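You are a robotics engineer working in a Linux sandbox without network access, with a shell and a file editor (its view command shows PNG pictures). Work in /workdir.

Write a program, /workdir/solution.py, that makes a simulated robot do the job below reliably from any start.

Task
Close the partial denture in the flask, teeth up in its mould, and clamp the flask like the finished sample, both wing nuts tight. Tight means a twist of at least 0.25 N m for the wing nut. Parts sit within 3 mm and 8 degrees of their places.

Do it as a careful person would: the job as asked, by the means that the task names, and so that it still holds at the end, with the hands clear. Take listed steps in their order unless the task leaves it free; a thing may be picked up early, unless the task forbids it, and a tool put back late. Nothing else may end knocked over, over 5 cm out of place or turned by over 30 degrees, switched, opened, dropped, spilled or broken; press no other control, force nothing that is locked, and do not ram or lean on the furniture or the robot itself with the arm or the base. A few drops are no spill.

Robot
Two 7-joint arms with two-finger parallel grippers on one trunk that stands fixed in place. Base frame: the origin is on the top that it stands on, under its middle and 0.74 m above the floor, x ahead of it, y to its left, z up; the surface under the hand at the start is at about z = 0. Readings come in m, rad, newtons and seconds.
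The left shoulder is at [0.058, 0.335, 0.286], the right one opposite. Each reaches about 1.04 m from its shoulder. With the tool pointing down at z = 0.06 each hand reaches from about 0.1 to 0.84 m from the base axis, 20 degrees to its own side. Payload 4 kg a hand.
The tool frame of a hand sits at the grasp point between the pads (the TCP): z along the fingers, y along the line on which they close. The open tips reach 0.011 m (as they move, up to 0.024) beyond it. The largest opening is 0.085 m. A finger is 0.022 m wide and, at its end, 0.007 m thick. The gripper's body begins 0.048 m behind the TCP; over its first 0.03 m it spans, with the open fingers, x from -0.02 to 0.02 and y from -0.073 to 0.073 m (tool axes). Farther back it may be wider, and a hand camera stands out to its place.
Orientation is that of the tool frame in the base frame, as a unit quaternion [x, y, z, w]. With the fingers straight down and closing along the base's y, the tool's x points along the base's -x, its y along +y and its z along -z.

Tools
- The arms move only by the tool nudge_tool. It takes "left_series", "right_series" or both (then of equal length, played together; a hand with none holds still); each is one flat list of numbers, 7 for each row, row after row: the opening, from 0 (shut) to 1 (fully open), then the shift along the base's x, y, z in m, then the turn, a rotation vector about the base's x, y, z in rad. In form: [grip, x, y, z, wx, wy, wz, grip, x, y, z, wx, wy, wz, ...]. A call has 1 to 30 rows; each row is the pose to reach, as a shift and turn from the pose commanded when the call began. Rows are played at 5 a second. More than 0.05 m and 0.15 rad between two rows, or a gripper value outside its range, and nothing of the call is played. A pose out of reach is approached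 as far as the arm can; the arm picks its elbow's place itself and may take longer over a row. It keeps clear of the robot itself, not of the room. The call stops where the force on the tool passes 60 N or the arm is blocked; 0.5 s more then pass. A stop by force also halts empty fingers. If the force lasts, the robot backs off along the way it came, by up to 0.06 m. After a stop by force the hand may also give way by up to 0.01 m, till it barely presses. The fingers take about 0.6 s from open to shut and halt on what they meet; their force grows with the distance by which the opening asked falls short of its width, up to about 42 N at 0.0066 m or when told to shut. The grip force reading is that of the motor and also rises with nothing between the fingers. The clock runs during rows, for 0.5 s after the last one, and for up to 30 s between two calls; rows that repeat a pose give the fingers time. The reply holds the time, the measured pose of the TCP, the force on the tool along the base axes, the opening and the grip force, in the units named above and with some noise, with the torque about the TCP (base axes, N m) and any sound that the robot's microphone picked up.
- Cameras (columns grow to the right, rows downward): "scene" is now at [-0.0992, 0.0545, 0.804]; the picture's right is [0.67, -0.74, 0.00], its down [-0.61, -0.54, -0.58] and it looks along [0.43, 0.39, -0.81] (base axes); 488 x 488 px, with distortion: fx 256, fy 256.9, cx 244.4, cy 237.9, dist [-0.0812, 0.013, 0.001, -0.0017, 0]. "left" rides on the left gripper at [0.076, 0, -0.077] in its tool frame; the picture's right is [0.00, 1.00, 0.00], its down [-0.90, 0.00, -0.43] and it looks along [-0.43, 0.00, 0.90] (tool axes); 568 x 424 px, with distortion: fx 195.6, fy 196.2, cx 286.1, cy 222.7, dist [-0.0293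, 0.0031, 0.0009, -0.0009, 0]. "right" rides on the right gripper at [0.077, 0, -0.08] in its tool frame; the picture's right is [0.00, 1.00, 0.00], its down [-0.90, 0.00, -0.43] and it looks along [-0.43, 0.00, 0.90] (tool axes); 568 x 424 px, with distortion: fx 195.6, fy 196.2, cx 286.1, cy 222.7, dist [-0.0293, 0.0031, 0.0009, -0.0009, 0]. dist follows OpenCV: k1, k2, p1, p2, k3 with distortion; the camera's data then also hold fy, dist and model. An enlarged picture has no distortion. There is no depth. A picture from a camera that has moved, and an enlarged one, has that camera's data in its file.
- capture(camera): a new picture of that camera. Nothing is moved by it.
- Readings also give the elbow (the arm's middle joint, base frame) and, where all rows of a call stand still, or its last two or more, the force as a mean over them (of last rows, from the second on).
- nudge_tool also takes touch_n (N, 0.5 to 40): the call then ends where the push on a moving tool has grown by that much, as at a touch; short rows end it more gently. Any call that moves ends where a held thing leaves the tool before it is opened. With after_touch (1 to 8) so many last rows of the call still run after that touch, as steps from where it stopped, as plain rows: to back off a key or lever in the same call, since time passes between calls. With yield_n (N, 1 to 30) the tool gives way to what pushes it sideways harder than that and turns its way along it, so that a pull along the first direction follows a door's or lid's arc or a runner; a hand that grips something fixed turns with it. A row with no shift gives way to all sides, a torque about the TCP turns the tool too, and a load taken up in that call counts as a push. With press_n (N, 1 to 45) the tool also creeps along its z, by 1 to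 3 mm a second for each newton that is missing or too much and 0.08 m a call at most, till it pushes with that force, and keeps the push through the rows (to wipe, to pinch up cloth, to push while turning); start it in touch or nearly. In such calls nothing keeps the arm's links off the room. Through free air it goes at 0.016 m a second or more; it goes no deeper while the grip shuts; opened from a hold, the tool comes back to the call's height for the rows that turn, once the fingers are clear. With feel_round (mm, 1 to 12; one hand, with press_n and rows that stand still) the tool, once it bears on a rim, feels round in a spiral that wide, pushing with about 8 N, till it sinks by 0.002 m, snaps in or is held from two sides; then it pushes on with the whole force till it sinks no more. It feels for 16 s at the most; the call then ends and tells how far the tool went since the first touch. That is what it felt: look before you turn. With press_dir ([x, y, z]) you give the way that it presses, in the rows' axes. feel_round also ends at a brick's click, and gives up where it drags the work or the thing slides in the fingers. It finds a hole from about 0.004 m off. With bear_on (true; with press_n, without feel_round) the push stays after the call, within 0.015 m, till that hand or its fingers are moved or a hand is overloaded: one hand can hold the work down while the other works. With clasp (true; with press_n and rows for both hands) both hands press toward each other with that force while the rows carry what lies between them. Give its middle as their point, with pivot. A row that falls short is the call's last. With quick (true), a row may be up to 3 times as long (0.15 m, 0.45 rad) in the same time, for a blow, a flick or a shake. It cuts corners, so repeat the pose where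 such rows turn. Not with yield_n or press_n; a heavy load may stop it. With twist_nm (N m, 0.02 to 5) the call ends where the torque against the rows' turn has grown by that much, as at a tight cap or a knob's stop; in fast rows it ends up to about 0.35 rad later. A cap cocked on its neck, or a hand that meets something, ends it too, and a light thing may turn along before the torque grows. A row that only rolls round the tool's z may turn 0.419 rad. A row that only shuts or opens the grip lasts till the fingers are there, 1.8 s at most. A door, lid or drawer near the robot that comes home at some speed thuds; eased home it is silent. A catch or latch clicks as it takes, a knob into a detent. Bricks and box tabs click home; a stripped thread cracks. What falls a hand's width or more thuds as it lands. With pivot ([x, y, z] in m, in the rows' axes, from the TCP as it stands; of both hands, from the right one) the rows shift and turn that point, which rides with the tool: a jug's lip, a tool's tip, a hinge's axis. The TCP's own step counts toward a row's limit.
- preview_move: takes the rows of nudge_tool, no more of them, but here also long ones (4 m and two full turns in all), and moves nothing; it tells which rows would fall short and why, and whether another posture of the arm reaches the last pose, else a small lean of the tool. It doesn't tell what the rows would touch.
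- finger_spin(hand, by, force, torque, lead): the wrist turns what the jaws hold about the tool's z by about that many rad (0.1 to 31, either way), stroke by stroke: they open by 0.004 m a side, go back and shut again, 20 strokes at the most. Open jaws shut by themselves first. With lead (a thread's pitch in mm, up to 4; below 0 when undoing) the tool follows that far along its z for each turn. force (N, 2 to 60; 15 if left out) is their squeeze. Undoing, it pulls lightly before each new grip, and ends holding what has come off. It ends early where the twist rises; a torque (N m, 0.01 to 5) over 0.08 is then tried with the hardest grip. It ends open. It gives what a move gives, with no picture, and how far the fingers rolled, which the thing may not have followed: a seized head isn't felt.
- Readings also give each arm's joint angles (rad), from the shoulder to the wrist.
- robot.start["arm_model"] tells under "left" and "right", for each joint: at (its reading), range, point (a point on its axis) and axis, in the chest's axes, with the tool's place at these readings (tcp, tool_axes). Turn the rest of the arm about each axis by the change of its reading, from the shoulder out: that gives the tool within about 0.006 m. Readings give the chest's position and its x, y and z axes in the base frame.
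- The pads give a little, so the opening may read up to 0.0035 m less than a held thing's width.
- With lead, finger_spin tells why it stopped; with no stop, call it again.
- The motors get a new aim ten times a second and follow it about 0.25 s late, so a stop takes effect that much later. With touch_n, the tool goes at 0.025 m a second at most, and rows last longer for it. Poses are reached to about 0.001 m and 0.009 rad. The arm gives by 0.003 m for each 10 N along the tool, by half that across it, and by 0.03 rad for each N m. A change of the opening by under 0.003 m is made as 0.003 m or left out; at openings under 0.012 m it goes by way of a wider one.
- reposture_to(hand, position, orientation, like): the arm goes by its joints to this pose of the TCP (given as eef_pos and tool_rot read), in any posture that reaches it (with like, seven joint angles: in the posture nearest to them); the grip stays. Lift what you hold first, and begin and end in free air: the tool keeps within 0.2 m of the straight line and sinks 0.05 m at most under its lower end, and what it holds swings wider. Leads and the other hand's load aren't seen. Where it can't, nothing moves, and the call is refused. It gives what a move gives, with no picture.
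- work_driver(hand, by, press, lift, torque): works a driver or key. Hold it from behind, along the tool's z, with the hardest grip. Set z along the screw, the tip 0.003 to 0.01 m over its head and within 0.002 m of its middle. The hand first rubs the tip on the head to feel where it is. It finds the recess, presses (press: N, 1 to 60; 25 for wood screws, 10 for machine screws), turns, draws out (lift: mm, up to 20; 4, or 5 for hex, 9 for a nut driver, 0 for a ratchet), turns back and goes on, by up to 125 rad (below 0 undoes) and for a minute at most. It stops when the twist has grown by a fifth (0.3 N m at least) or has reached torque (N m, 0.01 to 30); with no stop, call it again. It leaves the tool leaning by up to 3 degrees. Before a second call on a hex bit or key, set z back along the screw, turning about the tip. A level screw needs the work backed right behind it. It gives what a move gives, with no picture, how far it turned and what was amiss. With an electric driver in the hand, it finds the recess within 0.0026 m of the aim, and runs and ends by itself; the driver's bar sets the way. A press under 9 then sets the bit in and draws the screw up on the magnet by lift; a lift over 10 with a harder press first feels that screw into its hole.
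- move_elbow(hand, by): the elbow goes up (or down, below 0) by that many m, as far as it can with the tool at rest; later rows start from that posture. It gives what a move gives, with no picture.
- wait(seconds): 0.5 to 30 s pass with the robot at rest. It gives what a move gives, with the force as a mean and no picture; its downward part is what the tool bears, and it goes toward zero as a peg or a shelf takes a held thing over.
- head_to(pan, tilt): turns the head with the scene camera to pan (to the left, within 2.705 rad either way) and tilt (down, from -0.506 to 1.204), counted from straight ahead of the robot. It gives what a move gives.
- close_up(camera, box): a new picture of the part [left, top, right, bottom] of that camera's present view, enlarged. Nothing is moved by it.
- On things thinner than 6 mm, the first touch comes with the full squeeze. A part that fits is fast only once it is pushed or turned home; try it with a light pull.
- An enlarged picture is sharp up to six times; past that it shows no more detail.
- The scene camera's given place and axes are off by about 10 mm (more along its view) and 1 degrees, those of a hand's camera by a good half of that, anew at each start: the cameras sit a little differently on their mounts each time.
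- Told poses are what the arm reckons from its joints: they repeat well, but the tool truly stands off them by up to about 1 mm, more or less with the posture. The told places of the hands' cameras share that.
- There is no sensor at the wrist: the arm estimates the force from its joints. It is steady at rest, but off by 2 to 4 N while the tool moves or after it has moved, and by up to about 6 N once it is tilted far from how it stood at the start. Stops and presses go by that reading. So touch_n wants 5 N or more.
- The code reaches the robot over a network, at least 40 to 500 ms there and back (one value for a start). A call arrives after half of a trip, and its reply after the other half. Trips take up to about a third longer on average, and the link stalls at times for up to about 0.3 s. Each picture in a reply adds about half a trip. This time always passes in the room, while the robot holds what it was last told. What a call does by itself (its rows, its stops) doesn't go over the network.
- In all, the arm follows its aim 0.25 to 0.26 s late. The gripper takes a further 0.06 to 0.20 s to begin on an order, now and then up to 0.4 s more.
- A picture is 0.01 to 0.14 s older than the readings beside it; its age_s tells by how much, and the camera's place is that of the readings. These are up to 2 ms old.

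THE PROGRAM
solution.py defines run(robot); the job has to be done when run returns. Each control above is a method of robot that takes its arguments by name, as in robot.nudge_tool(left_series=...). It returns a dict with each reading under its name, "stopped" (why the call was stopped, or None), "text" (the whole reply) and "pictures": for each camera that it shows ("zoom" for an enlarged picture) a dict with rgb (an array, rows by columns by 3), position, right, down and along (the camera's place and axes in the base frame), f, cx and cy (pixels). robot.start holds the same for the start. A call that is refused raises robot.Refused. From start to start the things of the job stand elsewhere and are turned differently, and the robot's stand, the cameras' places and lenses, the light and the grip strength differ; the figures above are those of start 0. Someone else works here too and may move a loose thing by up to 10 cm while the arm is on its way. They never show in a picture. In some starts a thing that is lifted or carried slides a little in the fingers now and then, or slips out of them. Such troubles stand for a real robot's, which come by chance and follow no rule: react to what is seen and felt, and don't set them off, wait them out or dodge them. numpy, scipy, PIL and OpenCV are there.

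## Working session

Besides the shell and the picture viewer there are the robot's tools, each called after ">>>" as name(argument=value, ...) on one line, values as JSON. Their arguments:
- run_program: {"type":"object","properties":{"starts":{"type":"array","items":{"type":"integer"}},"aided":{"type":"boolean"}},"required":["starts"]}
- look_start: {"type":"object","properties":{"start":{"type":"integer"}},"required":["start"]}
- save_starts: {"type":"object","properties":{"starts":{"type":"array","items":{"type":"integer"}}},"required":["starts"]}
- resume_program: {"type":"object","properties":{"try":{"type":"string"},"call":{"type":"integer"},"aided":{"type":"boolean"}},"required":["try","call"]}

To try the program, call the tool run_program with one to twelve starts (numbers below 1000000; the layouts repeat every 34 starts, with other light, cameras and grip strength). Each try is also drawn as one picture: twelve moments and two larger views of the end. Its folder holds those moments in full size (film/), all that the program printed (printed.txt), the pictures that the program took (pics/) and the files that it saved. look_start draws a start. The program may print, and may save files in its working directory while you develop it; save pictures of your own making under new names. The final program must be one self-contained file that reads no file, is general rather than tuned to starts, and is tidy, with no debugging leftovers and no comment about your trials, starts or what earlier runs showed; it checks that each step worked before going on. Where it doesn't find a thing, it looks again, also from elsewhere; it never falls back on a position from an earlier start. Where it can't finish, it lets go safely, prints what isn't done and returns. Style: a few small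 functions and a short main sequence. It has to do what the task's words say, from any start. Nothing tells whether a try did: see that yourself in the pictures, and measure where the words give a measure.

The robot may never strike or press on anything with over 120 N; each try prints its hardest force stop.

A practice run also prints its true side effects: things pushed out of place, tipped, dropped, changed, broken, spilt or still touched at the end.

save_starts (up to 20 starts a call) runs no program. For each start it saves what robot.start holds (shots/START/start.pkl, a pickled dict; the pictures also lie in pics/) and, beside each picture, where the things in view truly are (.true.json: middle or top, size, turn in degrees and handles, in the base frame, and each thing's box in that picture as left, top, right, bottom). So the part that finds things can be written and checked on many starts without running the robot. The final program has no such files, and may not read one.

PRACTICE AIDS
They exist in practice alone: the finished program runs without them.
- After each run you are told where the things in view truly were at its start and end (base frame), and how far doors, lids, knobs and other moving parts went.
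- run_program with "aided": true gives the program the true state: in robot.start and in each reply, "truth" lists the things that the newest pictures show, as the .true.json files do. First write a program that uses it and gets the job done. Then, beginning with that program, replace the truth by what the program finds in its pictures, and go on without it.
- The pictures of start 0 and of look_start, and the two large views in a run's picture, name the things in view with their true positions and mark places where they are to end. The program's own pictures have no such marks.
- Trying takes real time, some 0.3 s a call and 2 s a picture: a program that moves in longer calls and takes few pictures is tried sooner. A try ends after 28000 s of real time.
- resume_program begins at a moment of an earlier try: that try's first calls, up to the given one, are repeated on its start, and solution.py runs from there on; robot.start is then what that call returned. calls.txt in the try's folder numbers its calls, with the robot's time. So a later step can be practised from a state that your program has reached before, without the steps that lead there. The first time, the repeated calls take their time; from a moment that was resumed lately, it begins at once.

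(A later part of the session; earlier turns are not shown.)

```bash
cd /workdir; cat src/e_plan.py
```

```text
# ---------------------------------------------------------------- planning

HOVER = 0.055       # the hand waits this high over a grip
SPARE = 0.012       # the jaws open this much wider than what they take
CLEARANCE = 0.02    # a load is carried this high over things, so that a slip does no harm
NO_LOAD = np.zeros((0, 3))


class Bench:
    """The arms, the parts and all else that is known about the table."""

    def __init__(self, robot):
        self.arms = [Arm(robot, "left"), Arm(robot, "right")]
        self.clamp, self.sample = Part(stack(0)), Part(SAMPLE)
        lower = Part(LOWER, self.clamp)
        ring = Part(RING, lower)
        self.bar = Part(BAR, self.clamp)
        self.flask = [lower, Part(DENTURE, lower), ring, Part(LID, ring), self.bar]
        self.nuts = [Part(NUT, self.bar, stud) for stud in STUDS]
        self.parts = [self.clamp, *self.flask, *self.nuts]
        self.table, self.others = np.zeros(CELLS, bool), np.full(CELLS, UNSEEN, np.float32)
        self.hazards = np.ones(CELLS, np.uint8)
        self.worker = None
        eye = robot.start["pictures"]["scene"]
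        self.middle = (np.array(eye["position"]) - np.array(eye["along"]) * eye["position"][2] / eye["along"][2])[:2]

    @property
    def things(self):
        return [part for part in self.parts + [self.sample] if part.pose is not None]

    @property
    def stack(self):
        return [self.clamp] + [part for part in self.parts if part.seated]

    def room(self, without=(), below=np.inf):
        meshes = [part.mesh[part.mesh[..., 2].max(1) < below] for part in self.things if part not in without]
        return Room(np.maximum(self.others, painted(np.concatenate(meshes)) if meshes else 0), self.hazards, self.table)

    def near(self, part, radius):
        return [other for other in self.things if other is not part and other.seen
                and norm(other.pose[:2, 3] - part.pose[:2, 3]) < radius]

    def cover(self, part):
        """The meshes of the other parts nearby, which may hide this one."""
        return [other.mesh for other in self.near(part, 0.2)]


def lean_cost(lean):
    """A negative lean brings the camera down toward the table, and costs more."""
    return abs(lean) + 2 * max(0, -lean - 0.36)


class Room:
    """The heights over which a hand has to stay, with narrow and with wide margins."""

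    def __init__(self, heights, hazards, table):
        self.narrow = np.maximum(heights, grown(heights * (heights > 0.04), 0.006))
        self.wide, self.generous = (np.maximum(grown(heights, margin), TALL * hazards) for margin in (0.012, 0.024))
        self.table = table

    def cost(self, arm, tool, width):
        """How awkward a pose of the tool is; infinite where the hand can't be."""
        radius, bearing, _, _, lean = arm.polar(tool)
        if not 0.245 < radius < 0.68 or abs(tool[2, 1]) > 0.5:
            return np.inf
        swivel, bend, twist = np.abs(arm.posture(tool)[4:])
        if bend > 2 or (abs(lean) > 0.15 and (bend < 0.3 or swivel > 1.9)):
            return np.inf
        points = apply(tool, hand_points(min(WIDEST, width + SPARE)))
        gap = post_gap(points)
        if gap < 0 or (points[:, 2] < self.narrow[cells(points)]).any():
            return np.inf
        close = (points[:, 2] < self.wide[cells(points)]).any()
        return (close + 20 * max(0, 0.04 - gap) + 0.1 * twist ** 2 + 3 * max(0, twist - 2.6) + lean_cost(lean)
                + 2 * abs(tool[2, 1]) + 0.3 * swivel ** 2 + 15 * max(0, 0.3 - radius, radius - 0.6)
                + max(0, -arm.side * bearing - 1.2))

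    def handy(self, arm, pose, grip, allowance):
        """Whether a part at this pose can be taken with this grip without much awkwardness."""
        return self.cost(arm, pose @ grip.pose, grip.width) < allowance + lean_cost(leaning(pose @ grip.pose))

    def over_table(self, poses):
        """Whether a way keeps off the table's edges, once it has left its start."""
        places = np.array([pose[:2, 3] for pose in poses])
        return (self.table[cells(places)] | (norm(places - places[0], axis=1) < 0.03)).all()


@dataclass
class Grip:
    pose: np.ndarray    # of the tool, in the part's frame
    width: float
    cost: float = 0.0
    release: np.ndarray = None      # how the part is to be let go, if not as it lay
    leeway: float = 0.004           # by which the width may turn out otherwise

    @property
    def opening(self):
        return min(WIDEST, self.width + SPARE)


def grip_for(lying, hold, flip=1, lean=0.0, **options):
    """The grip from above on a part that lies squarely on the table."""
    axis, point, width = hold
    x, y, z = apply(lying, np.array(point) / 1000)
    across = flip * lying[:2, axis]
    lowest = 0.002 + max(0.005 * np.cos(lean) + 0.006 * abs(np.sin(lean)), 0.011 * abs(np.sin(lean)))
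    pads = down((x, y, max(z, lowest)), np.arctan2(-across[0], across[1]), lean)
    pads = shifted(pads, pads[:3, 2] * (0.004, 0.004, 0))       # leaning fingers reach a little farther past it
    return Grip(inv(lying) @ pads @ frame((0, 0, 0.005 - fingertip(width / 1000))), width / 1000, **options)


def all_grips(kind, lying, thinnest=6):
    """The grips with which nothing but the fingers comes near the part."""
    holds = [hold for hold in kind.holds if abs(lying[2, hold[0]]) < 0.5 and hold[2] > thinnest]
    grips = [grip_for(lying, hold, flip, lean, cost=0.4 * min(i, 3), leeway=0.007) for i, hold in enumerate(holds)
             for flip in (1, -1) for lean in np.radians((0, -20, -40, 15, 30, 45, 60))]
    return [grip for grip in grips for points in [hand_points(grip.opening)]
            if kind.shape.tree.query(apply(grip.pose, points[points[:, 2] < -0.025]))[0].min() > 0.006]


def cramped_grips(part, lying):
    """Grips for a part in a tight spot: to one side, less deep, or level although the part lies aslant."""
    middle, square = part.kind.shape.points.mean(0), levelled(part.pose @ inv(lying)) @ lying
    skew = inv(part.pose) @ shifted(square, apply(part.pose, middle) - apply(square, middle))
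    return [Grip(turn @ inv(lying) @ shifted(tool, aside * np.cross(tool[:3, 1], (0, 0, 1)) + (0, 0, up)),
                 grip.width, grip.cost + 100 * (abs(aside) + up), lying @ inv(turn), min(0.012, grip.width / 2))
            for grip in all_grips(part.kind, lying, thinnest=0) for tool in [lying @ grip.pose]
            for aside, up, turn in product((0, -0.007, 0.007), (0, 0.004), (frame(), skew))]


def seating_grips(kind):
    return [grip_for(frame(), kind.holds[0], flip) for flip in (1, -1)]


def tipping_grips(kind, lying):
    """The grips with which a part that is not upright can be turned until it tips onto its foot; the best first.

    A part that lies on its head may have to be tipped onto its side first.
    """
    if kind is BAR and abs(lying[2, 1]) > 0.5:      # on its long edge, it topples once it is let go a little aslant
        aslant = resting(kind.shape, (1.07 * lying[2, 1], 0, 0))
        grips = [Grip(grip.pose, grip.width, grip.cost, aslant) for grip in all_grips(kind, lying)]
        return [grip for grip in grips if apply(aslant @ grip.pose, hand_points(grip.opening))[:, 2].min() > 0.001]
    grips, tilts = [], np.radians((65, 110) if lying[2, 2] < -0.5 else (20,))
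    for grip, tilt in product((grip for grip in all_grips(kind, lying) if abs(grip.pose[2, 1]) < 0.5), tilts):
        release = min((resting(kind.shape, sign * tilt * grip.pose[:3, 1]) for sign in (1, -1)),
                      key=lambda pose: (pose @ grip.pose)[2, 2])
        taking, leaving, hand = lying @ grip.pose, release @ grip.pose, hand_points(grip.opening)
        lift = max(0, 0.0015 - apply(leaving, hand)[:, 2].min())
        if lift < 0.003 and abs(leaning(leaving)) < 1.35 and apply(taking, hand)[:, 2].min() > 0.001:
            cost = 0.65 * lean_cost(leaning(leaving)) ** 2 + 15 * max(0, 0.07 - leaving[2, 3]) + 3 * (tilt > 1.6)
            grips.append(Grip(grip.pose, grip.width, cost + 100 * lift, raised(release, lift)))
    return sorted(grips, key=lambda grip: grip.cost + lean_cost(leaning(lying @ grip.pose)))


def detours(a, b):
    """Ways between two places in an arm's polar coordinates, the plainest first."""
    upright = [np.array([0.42, p[1], p[2], np.clip(p[3], -2, 2), 0]) for p in (a, b)]
    ahead = (upright[0] + upright[1]) / 2 * (1, 0, 1, 1, 1)
    return ([a, b], [a, np.r_[b[0], a[1], b[2:]], b], [a, np.r_[a[0], b[1], a[2:]], b],
            [a, *upright, b], [a, ahead, b], [a, upright[0], ahead, upright[1], b],
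            [a, np.r_[0.58, a[1:]], np.r_[0.58, b[1:]], b])


def sweep(arm, knots):
    """Polar coordinates along the knots, close enough together for the rows of a call."""
    line = [knots[0]]
    for a, b in zip(knots, knots[1:]):
        poses = [arm.pose_at(*p) for p in np.linspace(a, b, 9)]
        steps = np.array([change(p, q) for p, q in zip(poses, poses[1:])])
        count = int(8 * max(norm(steps[:, :3], axis=1).max() / 0.04, norm(steps[:, 3:], axis=1).max() / 0.13)) + 1
        line += list(np.linspace(a, b, count + 1)[1:])
    return np.array(line)


def path_over(room, arm, knots, start, goal, width, load, land, low):
    """Poses along the knots, high over all that is on the way, or as low as the things below allow."""
    body, line = np.vstack([hand_points(round(width, 3)), load]), sweep(arm, knots)
    points = np.array([apply(arm.pose_at(*p), body) for p in line])
    needed = line[:, 2] + (room.generous[cells(points)] + CLEARANCE - points[..., 2]).max(1)
    lowest = 0 if len(load) else line[:, 2].min()
    line[:, 2] = np.maximum(lowest, maximum_filter1d(needed, 3)) if low else np.maximum(line[:, 2], needed.max())
    poses = [arm.pose_at(*p) for p in line]
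    if post_gap(np.array([apply(pose, body) for pose in poses[1:]])) < 0:
        return None
    corners = [start, poses[0], *poses, poses[-1], *([goal] if land else [])]
    return [pose for a, b in zip(corners, corners[1:]) for pose in between(a, b, 0.045, 0.14)]


def route(room, arm, goal, width, load=NO_LOAD, before=(), land=True):
    """Poses that lead over all that is in between to the goal, or to above it, in a good posture; or None.

    They start where the arm is or, to plan ahead, at the end of the poses given as before.
    """
    start, joints = (before[-1], arm.posture(before[-1])) if before else (arm.pose, arm.joints)
    a, b = arm.polar(start), arm.polar(goal)
    a[3] = arm.wound(start, joints)
    twists = [twist for twist in (b[3], b[3] - np.copysign(2 * np.pi, b[3])) if abs(twist) < 3.7]
    ways = [way for ways in zip(*[detours(a, np.r_[b[:3], t, b[4]]) for t in twists]) for way in ways]
    if len(load):
        ways.sort(key=lambda way: not room.over_table(arm.pose_at(*p) for p in sweep(arm, way)))
    for low, knots in product((True,) if len(load) else (False, True), ways):
        path = path_over(room, arm, knots, start, goal, width, load, land, low)
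        if path:
            postures = arm.foresee(joints, path)
            bends, elbows = postures[:, 5], postures[:, 7]
            if (bends.min() > min(0.06, joints[5] - 0.03) and elbows.min() > min(0.36, elbows[0] - 0.02)
                    and arm.reaches(*([before] if before else []), path)):
                return path
    return None


def travel(bench, arm, goal):
    """Takes a hand, with what it holds, over everything to the goal."""
    room = bench.room(without=[arm.load])
    hand = (arm.grip.width, load_points(arm.load, arm.grip)) if arm.load else (arm.opening,)
    path = route(room, arm, goal, *hand)
    if not path:
        radius, bearing, height, twist, _ = arm.polar(down(goal[:3, 3], heading(goal)))
        nearby = arm.pose_at(np.clip(radius, 0.32, 0.58), bearing, height, twist, 0)
        approach = route(room, arm, nearby, *hand, land=False)
        if approach:
            arm.follow(approach)
        arm.call("move_elbow", hand=arm.name, by=0.3)
        path = route(room, arm, goal, *hand)
    if not path:
        raise NoWay(f"the {arm.name} arm found no way to where it was needed")
    try:
        arm.follow(path)
    except Trouble as trouble:
        if isinstance(trouble, Blocked) and norm(arm.pose[:2, 3] - goal[:2, 3]) > 0.03:
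            cv2.circle(bench.hazards, [int(i) for i in cells(arm.pose[:3, 3])[::-1]], round(0.06 / CELL), 1, -1)
        if arm.load:
            arm.retrace(path)
        raise
    arm.raise_elbow()


def make_way(bench, arm):
    """Sends the other arm to wait at its side, unless it is there."""
    other = next(other for other in bench.arms if other is not arm)
    if norm(change(other.pose, other.station(54))[:3]) > 0.02:
        try:
            travel(bench, other, other.station(54))
        except NoWay:
            other.play(between(other.pose, raised(other.pose, max(0, TALL - other.pose[2, 3])), 0.03, 1))
            other.reposture(other.station(54))


@dataclass
class Move:
    """An arm takes a part with a grip and lets it go at the goal."""
    arm: Arm
    grip: Grip
    goal: np.ndarray
    result: np.ndarray = None       # where it should then lie on the table; None if the goal is its seat


def load_points(part, grip):
    return apply(inv(grip.pose), part.kind.shape.points[::12])


def failure_cost(part, tool):
    failures = sum(norm(change(tool, other) * np.repeat((35, 7), 3)) < 1 for other in part.failed)
    return 0.7 * failures if failures < 2 else np.inf


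def way_to(room, arm, tool, opening, afresh):
    """The route to a grip. Afresh, the arm may first go over it by its joints, to get a better posture."""
    path = route(room, arm, tool, opening)
    if afresh and not path:
        with suppress(Trouble):
            arm.reposture(raised(tool, 0.25 - tool[2, 3]))
            path = route(room, arm, tool, opening)
    return path


def first_possible(bench, part, afresh, arms, grips, moves):
    """The first move that an arm can really make; moves(arm, grip) gives the choices."""
    room = bench.room(without=[part])
    takes, rooms = list(product(arms, grips)), [(room, 0)]
    if norm(change(part.pose, bench.clamp.pose)[:2]) < 0.07:    # at need, the hand feels its way past the studs
        rooms.append((bench.room(without=[part], below=0.08), 5))
    costs = [min(room.cost(arm, tool, grip.width) + more for room, more in rooms) + grip.cost + failure_cost(part, tool)
             for arm, grip in takes for tool in [part.pose @ grip.pose]]
    for i in [i for i in np.argsort(costs) if costs[i] < np.inf][:14]:
        arm, grip = takes[i]
        options = list(islice(moves(arm, grip), 10))
        if not options:
            continue
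        make_way(bench, arm)
        there = way_to(room, arm, part.pose @ grip.pose, grip.opening, afresh)
        for move in options if there else ():
            onward = route(room, arm, move.goal @ grip.pose, grip.width, load_points(part, grip), before=there)
            if onward and (afresh or room.over_table(onward)):
                return move
    return None


def seating_moves(bench, part):
    around = bench.room(without=[part, *bench.stack])

    def moves(arm, grip):
        costs = [(around.cost(arm, seat @ grip.pose, grip.width), seat) for seat in part.seats]
        return (Move(arm, grip, seat) for cost, seat in sorted(costs, key=lambda c: c[0]) if cost < np.inf)
    return moves


def can_work(room, arm, clamp, spare=0.0):
    """Whether an arm can fill the clamp and turn both nuts where it stands, with so much room to spare."""
    radii, bearings = np.array([arm.polar(down(apply(clamp, (x, 0, 0)), 0))[:2] for x in STUDS]).T
    if not stands(clamp) or np.min([radii - 0.26, 0.63 - radii, radii * (1.3 + arm.side * bearings)]) < spare:
        return False
    tools = [arm.pose_at(r, b, 0.1, twist, 0) for r, b in zip(radii, bearings) for twist in np.linspace(-2.1, 2.1, 7)]
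    tools += [clamp @ down((0, 0, 0.037), yaw) for yaw in (0, np.pi)]
    points = np.array([apply(tool, hand_points(0.06)) for tool in tools])
    heights = room.wide if spare else room.narrow
    return post_gap(points) > 0.02 + spare and (points[..., 2] > heights[cells(points)]).all()


def spots(bench, room, part, lying):
    """Free places where the part, lying so, is handy for the working arm; the nearest first."""
    arm, outline = bench.worker, apply(lying, part.kind.shape.points[::6])
    onward = seating_grips(part.kind) if upright(lying) else tipping_grips(part.kind, lying)[:2]
    places = [arm.column + radius * np.array([np.cos(bearing), np.sin(bearing)])
              for radius in np.arange(0.3, 0.57, 0.035) for bearing in arm.side * np.arange(-1.2, 2.2, 0.035 / radius)]
    places.sort(key=lambda p: norm(p - part.pose[:2, 3]) + 0.3 * norm(p - bench.clamp.pose[:2, 3]))
    for place in (p for p in places if bench.table[cells(p)] and not room.generous[cells(p)]):
        for level in (flat(*place, yaw) for yaw in np.radians(range(0, 360, 20))):
            under = cells(apply(level, outline))
            if bench.table[under].all() and not room.generous[under].any():
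                if can_work(room, arm, level, 0.015) if part is bench.clamp else any(
                        room.handy(arm, level @ lying, grip, 0.35) for grip in onward):
                    yield level


def table_moves(bench, room, part, result):
    """The moves to free spots at which the part ends up lying as told."""
    free = list(islice(spots(bench, room, part, result), 1500))

    def moves(arm, grip):
        goal = result if grip.release is None else grip.release
        start, tried = arm.polar(part.pose @ grip.pose), list(part.former)
        costs = [room.cost(arm, tool, grip.width) + norm((arm.polar(tool) - start) * (2, 0.8, 0, 0.1, 0))
                 for tool in (level @ goal @ grip.pose for level in free)]
        for level in (free[i] for i in np.argsort(costs) if costs[i] < np.inf):
            if all(norm(change(level @ result, other) * (10, 10, 0, 1, 1, 1)) > 1 for other in tried):
                tried.append(level @ result)
                yield Move(arm, grip, level @ goal, level @ result)
    return moves


def next_move(bench, part, afresh=False):
    """The move that does most for a part: to its seat, else setting it up, else to a handier spot."""
    room, kind, lying = bench.room(without=[part]), part.kind, attitude(part.kind.shape, part.pose)
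    move = None
    if not upright(lying):
        urgent = afresh or (part.former and not upright(part.former[-1]))
        grips = [grip for grip in tipping_grips(kind, lying)
                 if urgent or any(room.handy(arm, part.pose, grip, 1.3) for arm in bench.arms)]
        move = first_possible(bench, part, afresh, bench.arms, grips, table_moves(bench, room, part, frame()))
    elif part is not bench.clamp and (stands(part.pose) or part.near_seat):
        move = first_possible(bench, part, afresh, [bench.worker], seating_grips(kind), seating_moves(bench, part))
    if not move:
        part.former.append(part.pose)
        moves = table_moves(bench, room, part, lying)
        move = (first_possible(bench, part, afresh, bench.arms, all_grips(kind, lying), moves)
                or first_possible(bench, part, afresh, bench.arms, cramped_grips(part, lying), moves))
    return move


def plan(bench, part):
    """The next move for a part; if there is none, it starts afresh with both arms at their sides."""
    move = next_move(bench, part)
    if not move:
        part.former, part.failed = [], []
        for arm in bench.arms:
            make_way(bench, arm)
        move = next_move(bench, part, afresh=True)
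    if not move:
        part.seen = False
        raise Trouble(f"no way was found to move the {part.kind.name}")
    return move


def choose_worker(bench):
    """The arm that can work at the clamp where it stands, or else that has the most parts in easy reach."""
    room = bench.room(without=[bench.clamp])

    def merit(arm):
        radii = np.array([norm(part.pose[:2, 3] - arm.column) for part in bench.parts])
        return 10 * can_work(room, arm, bench.clamp.pose) + ((radii > 0.25) & (radii < 0.65)).sum() - radii.mean()
    bench.worker = max(bench.arms, key=merit)
```

```bash
cd /workdir && cat src/f_job.py
```

```text
# ---------------------------------------------------------------- looking round

STATIONS = np.array((138, 96, 54, 12, -30, -72))
OUTLOOKS = ((0, 0.35, 90), (21, 0.5, -90), (10, 0.45, 0))       # added bearing, radius and twist
NEARBY = 0.125      # how far from its last place a lost part is sought at first
TILES = [(x, y, x + 0.5, y + 0.5) for x in (0, 0.25, 0.5) for y in (0, 0.35)]


def go_to_look(bench, arm, pose):
    """Brings a hand's camera to a pose; tells whether it could."""
    try:
        make_way(bench, arm)
        travel(bench, arm, pose)
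    except Trouble:
        return False
    if not arm.calibrated:
        arm.calibrate()
    if arm.opening != WIDEST:
        arm.jaws(WIDEST)
    return True


def look_round(bench, place, radius, outlook):
    """Pictures of the table from all the arms' stations that lie within the radius of a place."""
    views = []
    for arm in bench.arms:
        stations = [arm.station(bearing, *outlook[1:]) for bearing in STATIONS + outlook[0]]
        stations = [pose for pose in stations if norm(pose[:2, 3] - place) < radius]
        if stations and norm(stations[0] - arm.pose) > norm(stations[-1] - arm.pose):
            stations.reverse()
        for pose in stations:
            if go_to_look(bench, arm, pose):
                views += [arm.picture(np.tile(arm.size, 2) * tile) for tile in TILES]
    return views


def follow_clamp(bench, before):
    """Moves the seated parts along with the clamp; as its ends are alike, it is taken to have turned the least."""
    clamp = bench.clamp
    clamp.pose = min((clamp.pose, clamp.pose @ HALF_TURN), key=lambda pose: abs(change(before, pose)[5]))
    for part in bench.stack[1:]:
        part.pose, part.lead = clamp.pose @ inv(before) @ part.pose, 0.0


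def find_missing(bench, wanted, place, radii):
    """Looks ever farther round a place until the wanted parts are found; returns the carved map."""
    views = []
    for radius, outlook in zip(radii, OUTLOOKS):
        views += look_round(bench, place, radius, outlook)
        heights, before = carve(views), bench.clamp.pose
        missing = [part for part in wanted + [bench.sample] if not part.seen]
        identify(views, heights, missing, [part for part in bench.things if part.seen and not part.seated])
        if bench.clamp in missing and len(bench.stack) > 1:
            follow_clamp(bench, before)
        if all(part.seen for part in wanted):
            return heights
    raise Trouble("not found: " + ", ".join(part.kind.name for part in wanted if not part.seen))


def survey(bench):
    """Finds the parts, maps all else that is on the table and decides which arm does the work."""
    for arm in bench.arms:
        if not arm.calibrated:
            make_way(bench, next(other for other in bench.arms if other is not arm))
    heights = find_missing(bench, bench.parts, bench.middle, (0.62, 0.8, 2))
    bench.table, bench.others = obstacles(heights, bench.things)
    bench.hazards = 1 - grown(bench.table.astype(np.uint8), 0.09)
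    choose_worker(bench)


def views_round(bench, arm, place):
    """Pictures of a place and its surroundings from those sides that an arm can get to."""
    radius, bearing = arm.polar(down(place, 0))[:2]
    poses = [arm.pose_at(np.clip(radius, 0.32, 0.58), bearing, 0.21, twist, 0) @ frame((0.04, 0, 0))
             for twist in np.copysign(2.3, arm.twist) * np.linspace(1, -1, 4)]
    surroundings = place + np.c_[circle(NEARBY + 0.02), np.zeros(20)]
    views = [arm.look(surroundings) for pose in poses if go_to_look(bench, arm, pose)]
    return [view for view in views if view.shows(view.pixels(place), 30)]


def look_closely(bench, part):
    """Looks from all round at where a part was last, and finds it however it lies; tells whether it is there."""
    shape, place, views = part.kind.shape, part.pose[:3, 3] * (1, 1, 0), []
    effort = {arm: abs(norm(place[:2] - arm.column) - 0.45) - 0.1 * (arm is bench.worker) for arm in bench.arms}
    for arm in sorted(effort, key=effort.get):
        views += views_round(bench, arm, place) if len(views) < 2 else []
    places = np.array([(place + step)[:2] for step in level_shifts(NEARBY, 0.005) if norm(step) < NEARBY])
    heights = carve(views)
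    places = places[((grown(heights, 0.021) > 0) & (bench.others == 0))[cells(places)]]
    if len(views) < 2 or not len(places):
        return False
    found = find_anyhow(views, shape, places, bench.near(part, 0.3))
    if found.score < 0.56:
        return False
    if part.kind in (RING, BAR) and found.pose[2, 2] < 0:       # both their faces are alike
        found.pose = found.pose @ frame((0, 0, np.ptp(shape.points[:, 2])), (np.pi, 0, 0))
    square = squared(part.kind, found.pose)
    rise = (apply(found.pose, shape.points) - apply(square, shape.points))[:, 2]
    sunk = max(0, -apply(found.pose, shape.points)[:, 2].min())
    part.pose = unrolled(part.kind, square if rise.max() < 0.004 and np.ptp(rise) < 0.005 else raised(found.pose, sunk))
    part.seen, part.lead = True, 0.0
    if grown(bench.others, 0.03)[cells(part.points)].any():     # what stands beside it is now known more exactly
        bench.others = np.minimum(bench.others, grown(heights, 0.006))
    return True


def find_again(bench):
    """Finds the parts that have slipped or been moved."""
    for part in bench.parts:
        filled = part is bench.clamp and len(bench.stack) > 1
        if not part.seen and (filled or not look_closely(bench, part)):
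            bench.clamp.kind = stack(len(bench.stack) - 1)
            try:
                find_missing(bench, [part], part.pose[:2, 3], (0.3, 0.62, 2))
            finally:
                bench.clamp.kind = stack(0)
            if not filled:
                look_closely(bench, part)


def turned(pose, angles, about=None):
    x, y = (pose if about is None else about)[:2, 3]
    return [flat(x, y, angle) @ flat(-x, -y, 0) @ pose for angle in angles]


def right_way_round(view, part, cover):
    """Whether a part's two ends fit the picture as they were thought to lie; if not, its pose is turned round."""
    if part.kind.telltale:
        poses = part.pose, part.pose @ HALF_TURN
        scores = [fit(view, part.kind.telltale, pose, (0.0005,) * 3 + (0.005,) * 3, cover).score for pose in poses]
        part.lead += scores[0] - scores[1]
        if part.lead < -0.03:
            part.pose, part.lead = poses[1], -part.lead
            return False
    return True


def locate(bench, arm, part):
    """Finds a part exactly from the hand that hovers over it."""
    view, cover = arm.look(part.points, margin=22), bench.cover(part)
    rolls = np.linspace(-0.33, 0.33, 7) - rolled(part.kind, part.pose) if on_rim(part.kind, part.pose) else (0,)
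    starts = [pose @ flat(0, 0, roll) for pose in turned(part.pose, np.linspace(-0.24, 0.24, 13)) for roll in rolls]
    found = search(view, part.kind.shape, starts, 0.015, ON_TABLE, cover)
    if found.score < 0.4:
        part.seen = False
        raise Trouble(f"the {part.kind.name} is not where it was")
    part.pose = unrolled(part.kind, found.pose)
    right_way_round(view, part, cover)


def locate_base(bench, view, part, span, dragged=0.0):
    """Finds what a part goes onto, which it may have dragged round so far; the clamp and all in it follow."""
    base = part.base
    starts = turned(base.pose, np.arange(-8 * span - dragged, 8.5 * span, min(4 * span, 0.03)), about=part.seat)
    found = search(view, base.kind.shape, starts, span, ON_TABLE, bench.cover(base))
    if found.score < 0.35:
        bench.clamp.seen = False
        raise Trouble(f"the {base.kind.name} is not where it was")
    drift = levelled(found.pose) @ inv(levelled(base.pose))
    for part in bench.stack:
        part.pose = drift @ part.pose


def look_at_seat(arm, part):
    near = norm(part.base.points - part.seat[:3, 3], axis=1) < max(0.05, part.kind.shape.points[:, 0].max() + 0.02)
    return arm.look(np.vstack([part.points, part.base.points[near]]))


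# ---------------------------------------------------------------- moving the parts

ASIDES = 0.001 * np.array([(0, 0), (1, 0), (-1, 0), (0, 1), (0, -1), (2, 0), (-2, 0)])     # tried in turn at a seat


def backed(tool, height):
    """The tool drawn back upward, square to the line on which the fingers close."""
    return shifted(tool, height * unit((0, 0, 1) - tool[2, 1] * tool[:3, 1]))


def hover_over(bench, part, move):
    if not move.arm.calibrated:
        move.arm.calibrate()
    move.arm.opening = move.grip.opening
    travel(bench, move.arm, backed(part.pose @ move.grip.pose, HOVER))


def pick(bench, part, move):
    arm, grip, expected = move.arm, move.grip, part.pose
    locate(bench, arm, part)
    more_rolled = abs(rolled(part.kind, part.pose)) - abs(rolled(part.kind, expected))
    if norm(change(expected, part.pose)[3:]) > 1 or more_rolled > 0.15:
        raise Trouble(f"the {part.kind.name} lies otherwise than it seemed")
    tool = part.pose @ grip.pose
    arm.move(backed(tool, HOVER - 0.025), touch_n=12)
    arm.move(tool, step=0.006, touch_n=9)
    arm.settle(tool)
    arm.jaws(0)
    if abs(arm.width - grip.width) > grip.leeway:
        part.seen = False
        raise Trouble(f"the fingers did not close on the {part.kind.name}")
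    if move.result is None:
        view = arm.look(part.points)
        found = search(view, part.kind.shape, [part.pose], 0.003, AS_TAKEN, bench.cover(part), view.tool)
        part.pose = found.pose if found.score > 0.33 else part.pose
    arm.load, arm.first_grip = part, Grip(inv(part.pose) @ arm.pose, arm.width)
    arm.grip = arm.first_grip


def lift(bench, arm):
    """Takes a gripped part up and clear of the clamp."""
    part, square = arm.load, squared(arm.load.kind, arm.load.pose)
    steps = part.points - apply(square, part.kind.shape.points)
    if np.ptp(steps[:, 2]) > 0.002 and (part.near_seat or (part is bench.bar and part.pose[2, 3] > 0.05)):
        level = shifted(square, (*steps[:, :2].mean(0), steps[:, 2].max()))
        arm.move(level @ arm.grip.pose, step=0.003)     # it may be cocked on a stud or pin: its low side goes first
    arm.move(raised(arm.pose, CLEARANCE), step=0.008)
    x, y, z = apply(inv(bench.bar.pose), part.pose[:3, 3])
    if bench.bar.seated and abs(x) < 0.095 and abs(y) < 0.035 and z < -0.03:    # out from under the bar
        arm.move(shifted(arm.pose, np.copysign(0.03, y) * bench.bar.pose[:3, 1]), step=0.008)


def let_go(arm, rise=0.04):
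    """Opens the fingers round what they hold and takes the hand straight up."""
    part, arm.load = arm.load, None
    part.pose = arm.pose @ inv(arm.grip.pose)
    arm.jaws(arm.grip.width + SPARE + 0.004)
    arm.move(raised(arm.pose, rise))


def set_down(bench, move):
    """Puts the held part on the table; unless it is sure how it then lies, it is to be looked for."""
    arm, part = move.arm, move.arm.load
    travel(bench, arm, raised(move.goal @ arm.grip.pose, 0.012))
    arm.sink(0.0135)
    let_go(arm, HOVER)
    part.pose, part.seen = move.result, upright(move.goal) or on_rim(part.kind, move.goal)
    if part is bench.clamp and part.seen:
        locate(bench, arm, part)


def put_aside(bench, arm):
    """Frees a hand of its load: on a free spot if there is a way to one, else right below."""
    part, room = arm.load, bench.room(without=[arm.load])
    part.pose = arm.pose @ inv(arm.grip.pose)
    with suppress(Trouble):
        for move in islice(table_moves(bench, room, part, attitude(part.kind.shape, part.pose))(arm, arm.grip), 4):
            path = route(room, arm, move.goal @ arm.grip.pose, arm.grip.width, load_points(part, arm.grip))
            if path and room.over_table(path):
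                return set_down(bench, move)
    if arm.load:
        arm.sink(apply(arm.pose @ inv(arm.grip.pose), part.kind.shape.points)[:, 2].min())
        part.seen = False
        let_go(arm)


def locate_held(bench, view, arm):
    """Finds how a part sits in the fingers: as it was taken, or else slid down or swung in them."""
    part, cover, pads = arm.load, bench.cover(arm.load), view.tool @ frame((0, 0, fingertip(arm.width) - 0.005))
    taken = view.tool @ inv(arm.first_grip.pose)
    found = fit(view, part.kind.shape, taken, (0.0003, 0.0005, 0.0001, 0.005, 0.01, 0.02), cover, pads)
    starts = [raised(pads @ frame(turn=(0, swing, 0)) @ inv(pads) @ taken, -slide)
              for swing, slide in product(np.linspace(-0.3, 0.3, 13), np.linspace(0, 0.009, 7))]
    slid = search(view, part.kind.shape, starts, 0.0003, (0.0001, 0.0005, 0.002, 0.005, 0.03, 0.02), cover, pads)
    if slid.score > found.score + 0.05:
        found = slid
    if found.score < 0.33:
        raise Trouble(f"the {part.kind.name} does not sit in the fingers as it should")
    part.pose, arm.grip = found.pose, Grip(inv(found.pose) @ view.tool, arm.grip.width)


def line_up(bench, arm, goal, span):
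    """Looks at the held part and its seat in one picture; returns the tool's pose with the part seated."""
    part = arm.load
    part.pose = arm.pose @ inv(arm.grip.pose)
    view = look_at_seat(arm, part)
    locate_held(bench, view, arm)
    locate_base(bench, view, part, span)
    if part.kind is DENTURE and not right_way_round(view, part.base, bench.cover(part.base)):
        raise Trouble("the mould lies the other way round")
    return part.seat_like(goal) @ arm.grip.pose


def put_in_place(bench, arm, goal):
    """Carries the held part over its seat and lowers it by sight until it bears on it."""
    part, hover = arm.load, arm.load.kind.hover
    travel(bench, arm, raised(part.seat_like(goal) @ arm.grip.pose, 0.112 - goal[2, 3]))
    tool = line_up(bench, arm, goal, 0.012)
    arm.move(raised(tool, arm.pose[2, 3] - tool[2, 3]))
    arm.move(raised(tool, hover), step=0.006, touch_n=10)
    for attempt, aside in enumerate(ASIDES):
        arm.settle(raised(tool, hover))
        tool = line_up(bench, arm, goal, 0.003) @ frame((*aside, 0))
        arm.settle(raised(tool, hover))
        for touch in (6, 12):
            arm.sink(arm.pose[2, 3] - tool[2, 3] + 0.003, touch)
            if arm.pose[2, 3] - tool[2, 3] < 0.0018 + 0.0003 * attempt:
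                return
        arm.play([raised(arm.pose, tool[2, 3] + hover - arm.pose[2, 3])] * 2)
    raise Trouble(f"the {part.kind.name} does not go into its place")


def check_seated(bench, arm, part):
    """Looks at a part together with its seat, and notes whether it sits right; tells whether it shows clearly."""
    view, cover = look_at_seat(arm, part), bench.cover(part)
    if part.kind is not LID:    # which hides the ring
        locate_base(bench, view, part, 0.004)
    starts = [part.pose, levelled(part.pose, part.seat[2, 3])]
    found = search(view, part.kind.shape, starts, 0.004, (0.003, 0.003, 0.002, 0.04, 0.04, 0.05), cover)
    part.pose = found.pose
    right_way_round(view, part, cover)
    seat = part.seat_like(part.pose)
    allowed = (0.0025, 0.0025, 0.003, 0.06, 0.06, np.inf if part.kind is NUT else 0.1)
    if found.score > 0.35 and (np.abs(change(seat, part.pose)) < allowed).all():
        part.pose, part.seated = levelled(part.pose, seat[2, 3]), True
    return found.score > 0.5


def bring_on(bench, part):
    """Makes one move with a part: to its seat if it can, else to where that will be possible."""
    move = plan(bench, part)
    part.failed.append(part.pose @ move.grip.pose)      # until it is lifted
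    hover_over(bench, part, move)
    if part.near_seat:
        check_seated(bench, move.arm, part)
    if part.seated:
        return
    pick(bench, part, move)
    lift(bench, move.arm)
    part.failed.clear()
    if move.result is not None:
        return set_down(bench, move)
    put_in_place(bench, move.arm, move.goal)
    let_go(move.arm, 0.004 if part.kind is NUT else 0.03)
    clearly = check_seated(bench, move.arm, part)
    if not part.seated:
        part.seen = clearly
        raise Trouble(f"the {part.kind.name} does not sit right")


# ---------------------------------------------------------------- the nuts

PITCH = 0.00125 / (2 * np.pi)   # per radian
ROUND_WINGS = 0.054     # the opening at which the fingers pass round a nut
BEARING_DOWN = 0.003    # the arm gives so far at a push that keeps the clamp from turning along


def take_nut(bench, arm, nut, ahead=0.0):
    """Shuts the fingers on the hub of a nut on its stud, turned ahead of its wings by the given angle."""
    def tool():
        return nut.pose @ seating_grips(NUT)[0].pose

    def twisted(twist):
        radius, bearing, height, _, _ = arm.polar(down(tool()[:3, 3], 0))
        return arm.pose_at(radius, bearing, height, twist, 0)

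    def wings(near):
        return near + wrap(2 * (arm.polar(tool())[3] - ahead - near)) / 2

    if arm.opening != ROUND_WINGS:
        arm.jaws(ROUND_WINGS)
    if norm(arm.pose[:2, 3] - nut.pose[:2, 3]) > 0.01 or norm(arm.pose[:2, 2]) > 0.02:
        make_way(bench, arm)
        travel(bench, arm, raised(twisted(wings(0.7)), 0.03))
    else:
        arm.roll(wings(0.7) - arm.twist)
    watch_nut(bench, arm, nut)
    goal = twisted(wings(arm.twist))
    if arm.pose[2, 3] > goal[2, 3] + 0.008:
        arm.move(raised(goal, arm.pose[2, 3] - goal[2, 3]))
        arm.move(goal, step=0.006, touch_n=10)
    arm.settle(goal)
    arm.jaws(0)
    if abs(arm.width - 0.017) > 0.003:
        raise Trouble("the fingers did not close on the nut's hub")


def watch_nut(bench, arm, nut, dragged=0.0):
    """Looks how far a nut has really turned, and where its stud is now."""
    view = look_at_seat(arm, nut)
    locate_base(bench, view, nut, 0.004, dragged)
    found = search(view, NUT.shape, turned(nut.pose, np.linspace(-0.6, 0.6, 9)), 0.002,
                   (0.001, 0.001, 0.001, 0.01, 0.01, 0.2), bench.cover(nut))
    if found.score < 0.3:
        raise Trouble("a nut is not to be seen on its stud")
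    nut.slack += wrap(heading(found.pose) - heading(nut.pose))
    nut.pose = flat(*found.pose[:2, 3], heading(found.pose), nut.base.pose[2, 3] + 0.01 + PITCH * max(0, nut.slack))


def turn_nut(arm, nut, angle, **options):
    """Screws the gripped nut down by an angle; returns the twist that the hand then feels."""
    before = arm.twist
    arm.roll(-angle, -PITCH * angle, **options)
    angle = before - arm.twist
    nut.pose, nut.slack = nut.pose @ flat(0, 0, -angle, -PITCH * angle * (nut.slack > 0)), nut.slack - angle
    return arm.read("ft_torque")[2]


def run_down(bench, nut):
    """One stroke that takes a free nut nearer to the bar."""
    arm = bench.worker
    take_nut(bench, arm, nut)
    if turn_nut(arm, nut, min(np.pi, arm.twist + 1.7, nut.slack - 0.5), twist_nm=0.6) > TIGHT:
        nut.slack = 0.0
    arm.jaws(ROUND_WINGS)


def tighten(bench):
    """One short stroke on the nut that is behind, so that the bar comes down level."""
    arm = bench.worker
    nut = max((nut for nut in bench.nuts if not nut.tight), key=lambda nut: nut.slack)
    take_nut(bench, arm, nut, ahead=0.38)
    arm.roll(0, -BEARING_DOWN)
    for _ in range(3):
        if not nut.tight:
            nut.twists.append(turn_nut(arm, nut, 0.24, rest=2))
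    arm.roll(0, BEARING_DOWN)
    arm.jaws(ROUND_WINGS)
    watch_nut(bench, arm, nut, dragged=0.7)


# ---------------------------------------------------------------- the job

def free_hands(bench):
    """Puts down what a hand still holds, and takes the hands up off the work."""
    for arm in bench.arms:
        if arm.load:
            put_aside(bench, arm)
        elif arm.pose[2, 3] < TALL:
            arm.jaws(max(arm.opening, arm.width + SPARE))
            arm.play(between(arm.pose, raised(arm.pose, 0.05), 0.02, 1))


def repeat(bench, step, until, tries=15):
    """Repeats a step until its aim is met; after a trouble it frees the hands and looks for lost parts."""
    troubles, upset = 0, False
    for _ in range(60):
        try:
            if upset:
                free_hands(bench)
            upset = False
            if bench.worker:
                find_again(bench)
            if until():
                return
            step()
        except Trouble as trouble:
            troubles, upset = troubles + 1, True
            print("Trouble:", trouble)
            if troubles == tries:
                raise
            if troubles % 3 == 0:       # the clamp itself may have shifted
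                bench.clamp.seen = False
    raise Trouble("the work does not get on")


def clamp_is_awkward(bench):
    """Whether the clamp is still empty and stands where the working arm can't do its work."""
    room = bench.room(without=[bench.clamp, bench.flask[0]])
    return len(bench.stack) == 1 and not can_work(room, bench.worker, bench.clamp.pose)


def do_job(bench):
    repeat(bench, lambda: survey(bench), lambda: bench.worker, tries=3)
    for part in bench.flask:
        repeat(bench, lambda: bring_on(bench, bench.clamp if clamp_is_awkward(bench) else part), lambda: part.seated)
    for nut in bench.nuts:
        repeat(bench, lambda: bring_on(bench, nut), lambda: nut.seated)
        repeat(bench, lambda: run_down(bench, nut), lambda: nut.slack < 0.8)
    repeat(bench, lambda: tighten(bench), lambda: all(nut.tight for nut in bench.nuts))


def run(robot):
    bench = Bench(robot)
    try:
        do_job(bench)
        print("The denture is closed in the flask, and both wing nuts are tight.")
    except Trouble as trouble:
        undone = [f"the {part.kind.name} is not in its place" for part in bench.parts[1:] if not part.seated]
        print(f"Stopped, as {trouble}. Not done:", "; ".join(undone or ["the wing nuts are not both tight"]))
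    with suppress(Trouble):
        free_hands(bench)
        for arm in bench.arms:
            make_way(bench, arm)
```

```bash
cd /workdir && cat src/c_arm.py; sed -n 1,200p src/d_scene.py | head -0
```

```text
# ---------------------------------------------------------------- the arms

UPPER_ARM, FOREARM, HAND = 0.421, 0.314, 0.309      # the hand reaches from the wrist's centre to the TCP
WIDEST = 0.085


def between(a, b, step, swing):
    """Poses on the straight way from a to b, b included."""
    by = change(a, b)
    count = int(max(norm(by[:3]) / step, norm(by[3:]) / swing)) + 1
    return [changed(a, by * i / count) for i in range(1, count + 1)]


class Arm:
    def __init__(self, robot, name):
        self.robot, self.name = robot, name
        self.note(robot.start)
        self.lens = robot.start["pictures"][name]
        self.size = np.array(self.lens["rgb"].shape[1::-1])
        axes = Rot.from_matrix(np.column_stack([self.lens[axis] for axis in ("right", "down", "along")]))
        self.mount = inv(self.pose) @ frame(self.lens["position"], axes.as_rotvec())
        self.mount_error, self.calibrated = np.zeros(6), False
        self.model = {key: np.array(value) for key, value in robot.start["arm_model"][name].items()}
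        self.chest = frame(robot.start["chest position"])
        self.column = self.model["point"][0, :2]
        self.side = np.sign(self.column[1])
        self.opening = WIDEST
        self.load = self.grip = self.first_grip = None

    def call(self, control, **arguments):
        try:
            reply = getattr(self.robot, control)(**arguments)
        except self.robot.Refused as refusal:
            raise Trouble(f"{control} was refused ({refusal})") from refusal
        if f"{self.name}_width" in reply:
            self.note(reply)
        return reply

    def note(self, readings):
        self.readings = readings
        self.pose = frame(self.read("eef_pos"), Rot.from_quat(self.read("tool_rot")).as_rotvec())

    def read(self, what):
        return self.readings[f"{self.name}_{what}"]

    @property
    def width(self):
        return self.read("width")

    @property
    def joints(self):
        return np.array(self.read("joint angles"))

    @property
    def twist(self):
        return self.wound(self.pose, self.joints)

    def wound(self, pose, joints):
        """The tool's twist, not wrapped but counted as the last joint counts."""
        near = -self.side * joints[6]
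        return near + wrap(self.polar(pose)[3] - near)

    def series(self, steps):
        return {f"{self.name}_series": [float(v) for step in steps for v in (self.opening / WIDEST, *step)]}

    def nudge(self, steps, **options):
        """Plays one call's rows and tells whether it was stopped; raises Trouble if the load is lost."""
        stopped = self.call("nudge_tool", **self.series(steps), **options)["stopped"]
        if self.load and self.width < self.grip.width - min(0.005, self.grip.width / 2):
            part, self.load = self.load, None
            part.pose, part.seen = self.pose @ inv(self.grip.pose), False
            raise Trouble(f"the {part.kind.name} slipped out of the fingers")
        return stopped

    def play(self, poses, **options):
        start = self.pose
        for i in range(0, len(poses), 20):
            if self.nudge([change(start, pose) for pose in poses[i:i + 20]], **options):
                return True
            start = poses[i:i + 20][-1]
        return False

    def follow(self, poses, **options):
        """Goes through the poses, and raises Trouble unless it arrives."""
        stopped = self.play(poses + poses[-1:], **options)
        gap = change(self.pose, poses[-1])
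        if stopped or norm(gap[:3]) > 0.005 or norm(gap[3:]) > 0.04:
            raise (Blocked if stopped else Trouble)(f"the {self.name} hand was held up on its way")

    def retrace(self, poses):
        """Goes back to the first of the poses, from wherever it got stuck among them."""
        back = poses[np.argmin([norm(change(self.pose, pose) * np.repeat((3, 1), 3)) for pose in poses])::-1]
        self.play(between(self.pose, back[0], 0.02, 0.1) + back)

    def move(self, goal, step=0.03, **options):
        self.follow(between(self.pose, goal, step, 0.12), **options)

    def settle(self, goal):
        for _ in range(2):
            gap = change(self.pose, goal)
            if norm(gap[:3]) > 0.0004 or norm(gap[3:]) > 0.008:
                self.move(goal)

    def sink(self, depth, touch=6, step=0.003):
        """Goes straight down, until it touches something at the latest."""
        return self.play(between(self.pose, raised(self.pose, -depth), step, 1), touch_n=touch)

    def roll(self, angle, rise=0.0, rest=0, **options):
        """Turns the tool, which points down, about its own axis."""
        count = int(abs(angle) / 0.41) + 1
        shares = np.minimum(np.arange(1, count + rest + 1) / count, 1)
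        return self.nudge(shares[:, None] * (0, 0, rise, 0, 0, angle), **options)

    def jaws(self, opening):
        self.opening = min(opening, WIDEST)
        self.nudge(np.zeros((2, 6)))

    def picture(self, box):
        return View(self, self.call("close_up", camera=self.name, box=[float(v) for v in box])["pictures"]["zoom"])

    def look(self, points, margin=12):
        """An enlarged picture of the place where these points are."""
        seen, lens, size = apply(inv(self.pose @ changed(self.mount, self.mount_error)), points), self.lens, self.size
        pixels = np.clip((lens["cx"], lens["cy"]) + lens["f"] * seen[:, :2] / np.maximum(seen[:, 2:], 0.01), 0, size)
        half = size * min(0.5, max(1 / 12, *((np.ptp(pixels, axis=0) / 2 + margin) / size)))
        middle = np.clip((pixels.min(0) + pixels.max(0)) / 2, half, size - half)
        return self.picture(np.r_[middle - half, middle + half])

    def calibrate(self):
        views = []
        for opening in (0.05, 0.02):
            self.jaws(opening)
            views.append(self.look(apply(self.pose, pad_edges(opening)[0]), margin=30))
        self.jaws(WIDEST)
        self.calibrated = find_mount(self, views) > 0.5

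    def polar(self, pose):
        """The wrist's radius and bearing about the column, the TCP's height, the tool's twist and lean."""
        x, y = apply(pose, (0, 0, -HAND))[:2] - self.column
        bearing = np.arctan2(y, x)
        return np.array([np.hypot(x, y), bearing, pose[2, 3], wrap(heading(pose) - bearing - np.pi), leaning(pose)])

    def pose_at(self, radius, bearing, height, twist, lean):
        turn = down((0, 0, 0), bearing + np.pi + twist, lean)
        x, y = self.column + radius * np.array([np.cos(bearing), np.sin(bearing)]) + HAND * turn[:2, 2]
        return shifted(turn, (x, y, height))

    def station(self, degrees, radius=0.35, twist=90):
        """A pose high over the table, for looking round or for waiting."""
        return self.pose_at(radius, self.side * np.radians(degrees), 0.33, self.side * np.radians(twist), 0)

    def posture(self, pose):
        """The joint angles for this pose with the elbow at its highest."""
        x, y, z = apply(inv(self.chest) @ pose, (0, 0, -HAND)) - (*self.column, 0)
        reach, bearing = norm((x, y, z)), np.arctan2(y, x)
        upper, fore = (np.arccos(z / reach) + sign * np.arccos(min(1, (reach ** 2 + a ** 2 - b ** 2) / (2 * reach * a)))
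                       for sign, a, b in ((-1, UPPER_ARM, FOREARM), (1, FOREARM, UPPER_ARM)))
        m = frame(turn=(0, -fore, 0)) @ flat(0, 0, -bearing) @ pose @ HALF_TURN
        return np.array([-self.side * bearing, upper, 0, fore - upper, self.side * np.arctan2(m[1, 2], m[0, 2]),
                         np.arccos(np.clip(m[2, 2], -1, 1)), self.side * np.arctan2(m[2, 1], -m[2, 0])])

    def foresee(self, joints, path):
        """Joint angles and elbow heights along a path, for the least motion of the joints."""
        model, result = self.model, []
        tool = frame(model["tcp"], Rot.from_matrix(model["tool_axes"].T).as_rotvec())
        for pose in path:
            for _ in range(2):
                turns = Rot.from_rotvec(model["axis"] * (joints - model["at"])[:, None]).as_matrix()
                link, points, axes = self.chest.copy(), np.zeros((7, 3)), np.zeros((7, 3))
                for i, (turn, point) in enumerate(zip(turns, model["point"])):
                    points[i], axes[i] = apply(link, point), link[:3, :3] @ model["axis"][i]
                    link[:3] = np.c_[link[:3, :3] @ turn, apply(link, point - turn @ point)]
                jacobian = np.c_[np.cross(axes, (link @ tool)[:3, 3] - points), axes]
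                damped = jacobian.T @ jacobian + 1e-4 * np.eye(6)
                joints = joints + jacobian @ np.linalg.solve(damped, change(link @ tool, pose))
            result.append(np.r_[joints, points[3, 2]])
        return np.array(result)

    def raise_elbow(self):
        """Brings the elbow back up if it has swung out to a side."""
        _, bearing, _, _, lean = self.polar(self.pose)
        aside = (self.read("elbow")[:2] - self.column) @ (-np.sin(bearing), np.cos(bearing))
        if abs(lean) < 0.15 and abs(aside) > 0.14:
            self.call("move_elbow", hand=self.name, by=0.3)

    def reposture(self, goal):
        self.call("reposture_to", hand=self.name, position=goal[:3, 3].tolist(),
                  orientation=Rot.from_matrix(goal[:3, :3]).as_quat().tolist(), like=self.posture(goal).tolist())

    def reaches(self, *paths):
        """Whether the arm can follow these paths one after the other."""
        steps = [np.zeros(6)]
        for pose in (path[i] for path in paths for i in np.unique(np.linspace(0, len(path) - 1, 15).astype(int))):
            step = change(self.pose, pose)
            axis = unit(step[3:])
            step[3:] += 2 * np.pi * axis * round((steps[-1][3:] - step[3:]) @ axis / (2 * np.pi))
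            steps.append(step)
        try:
            return "every row is in reach" in self.robot.preview_move(**self.series(steps[1:]))["text"]
        except self.robot.Refused:
            return False
```

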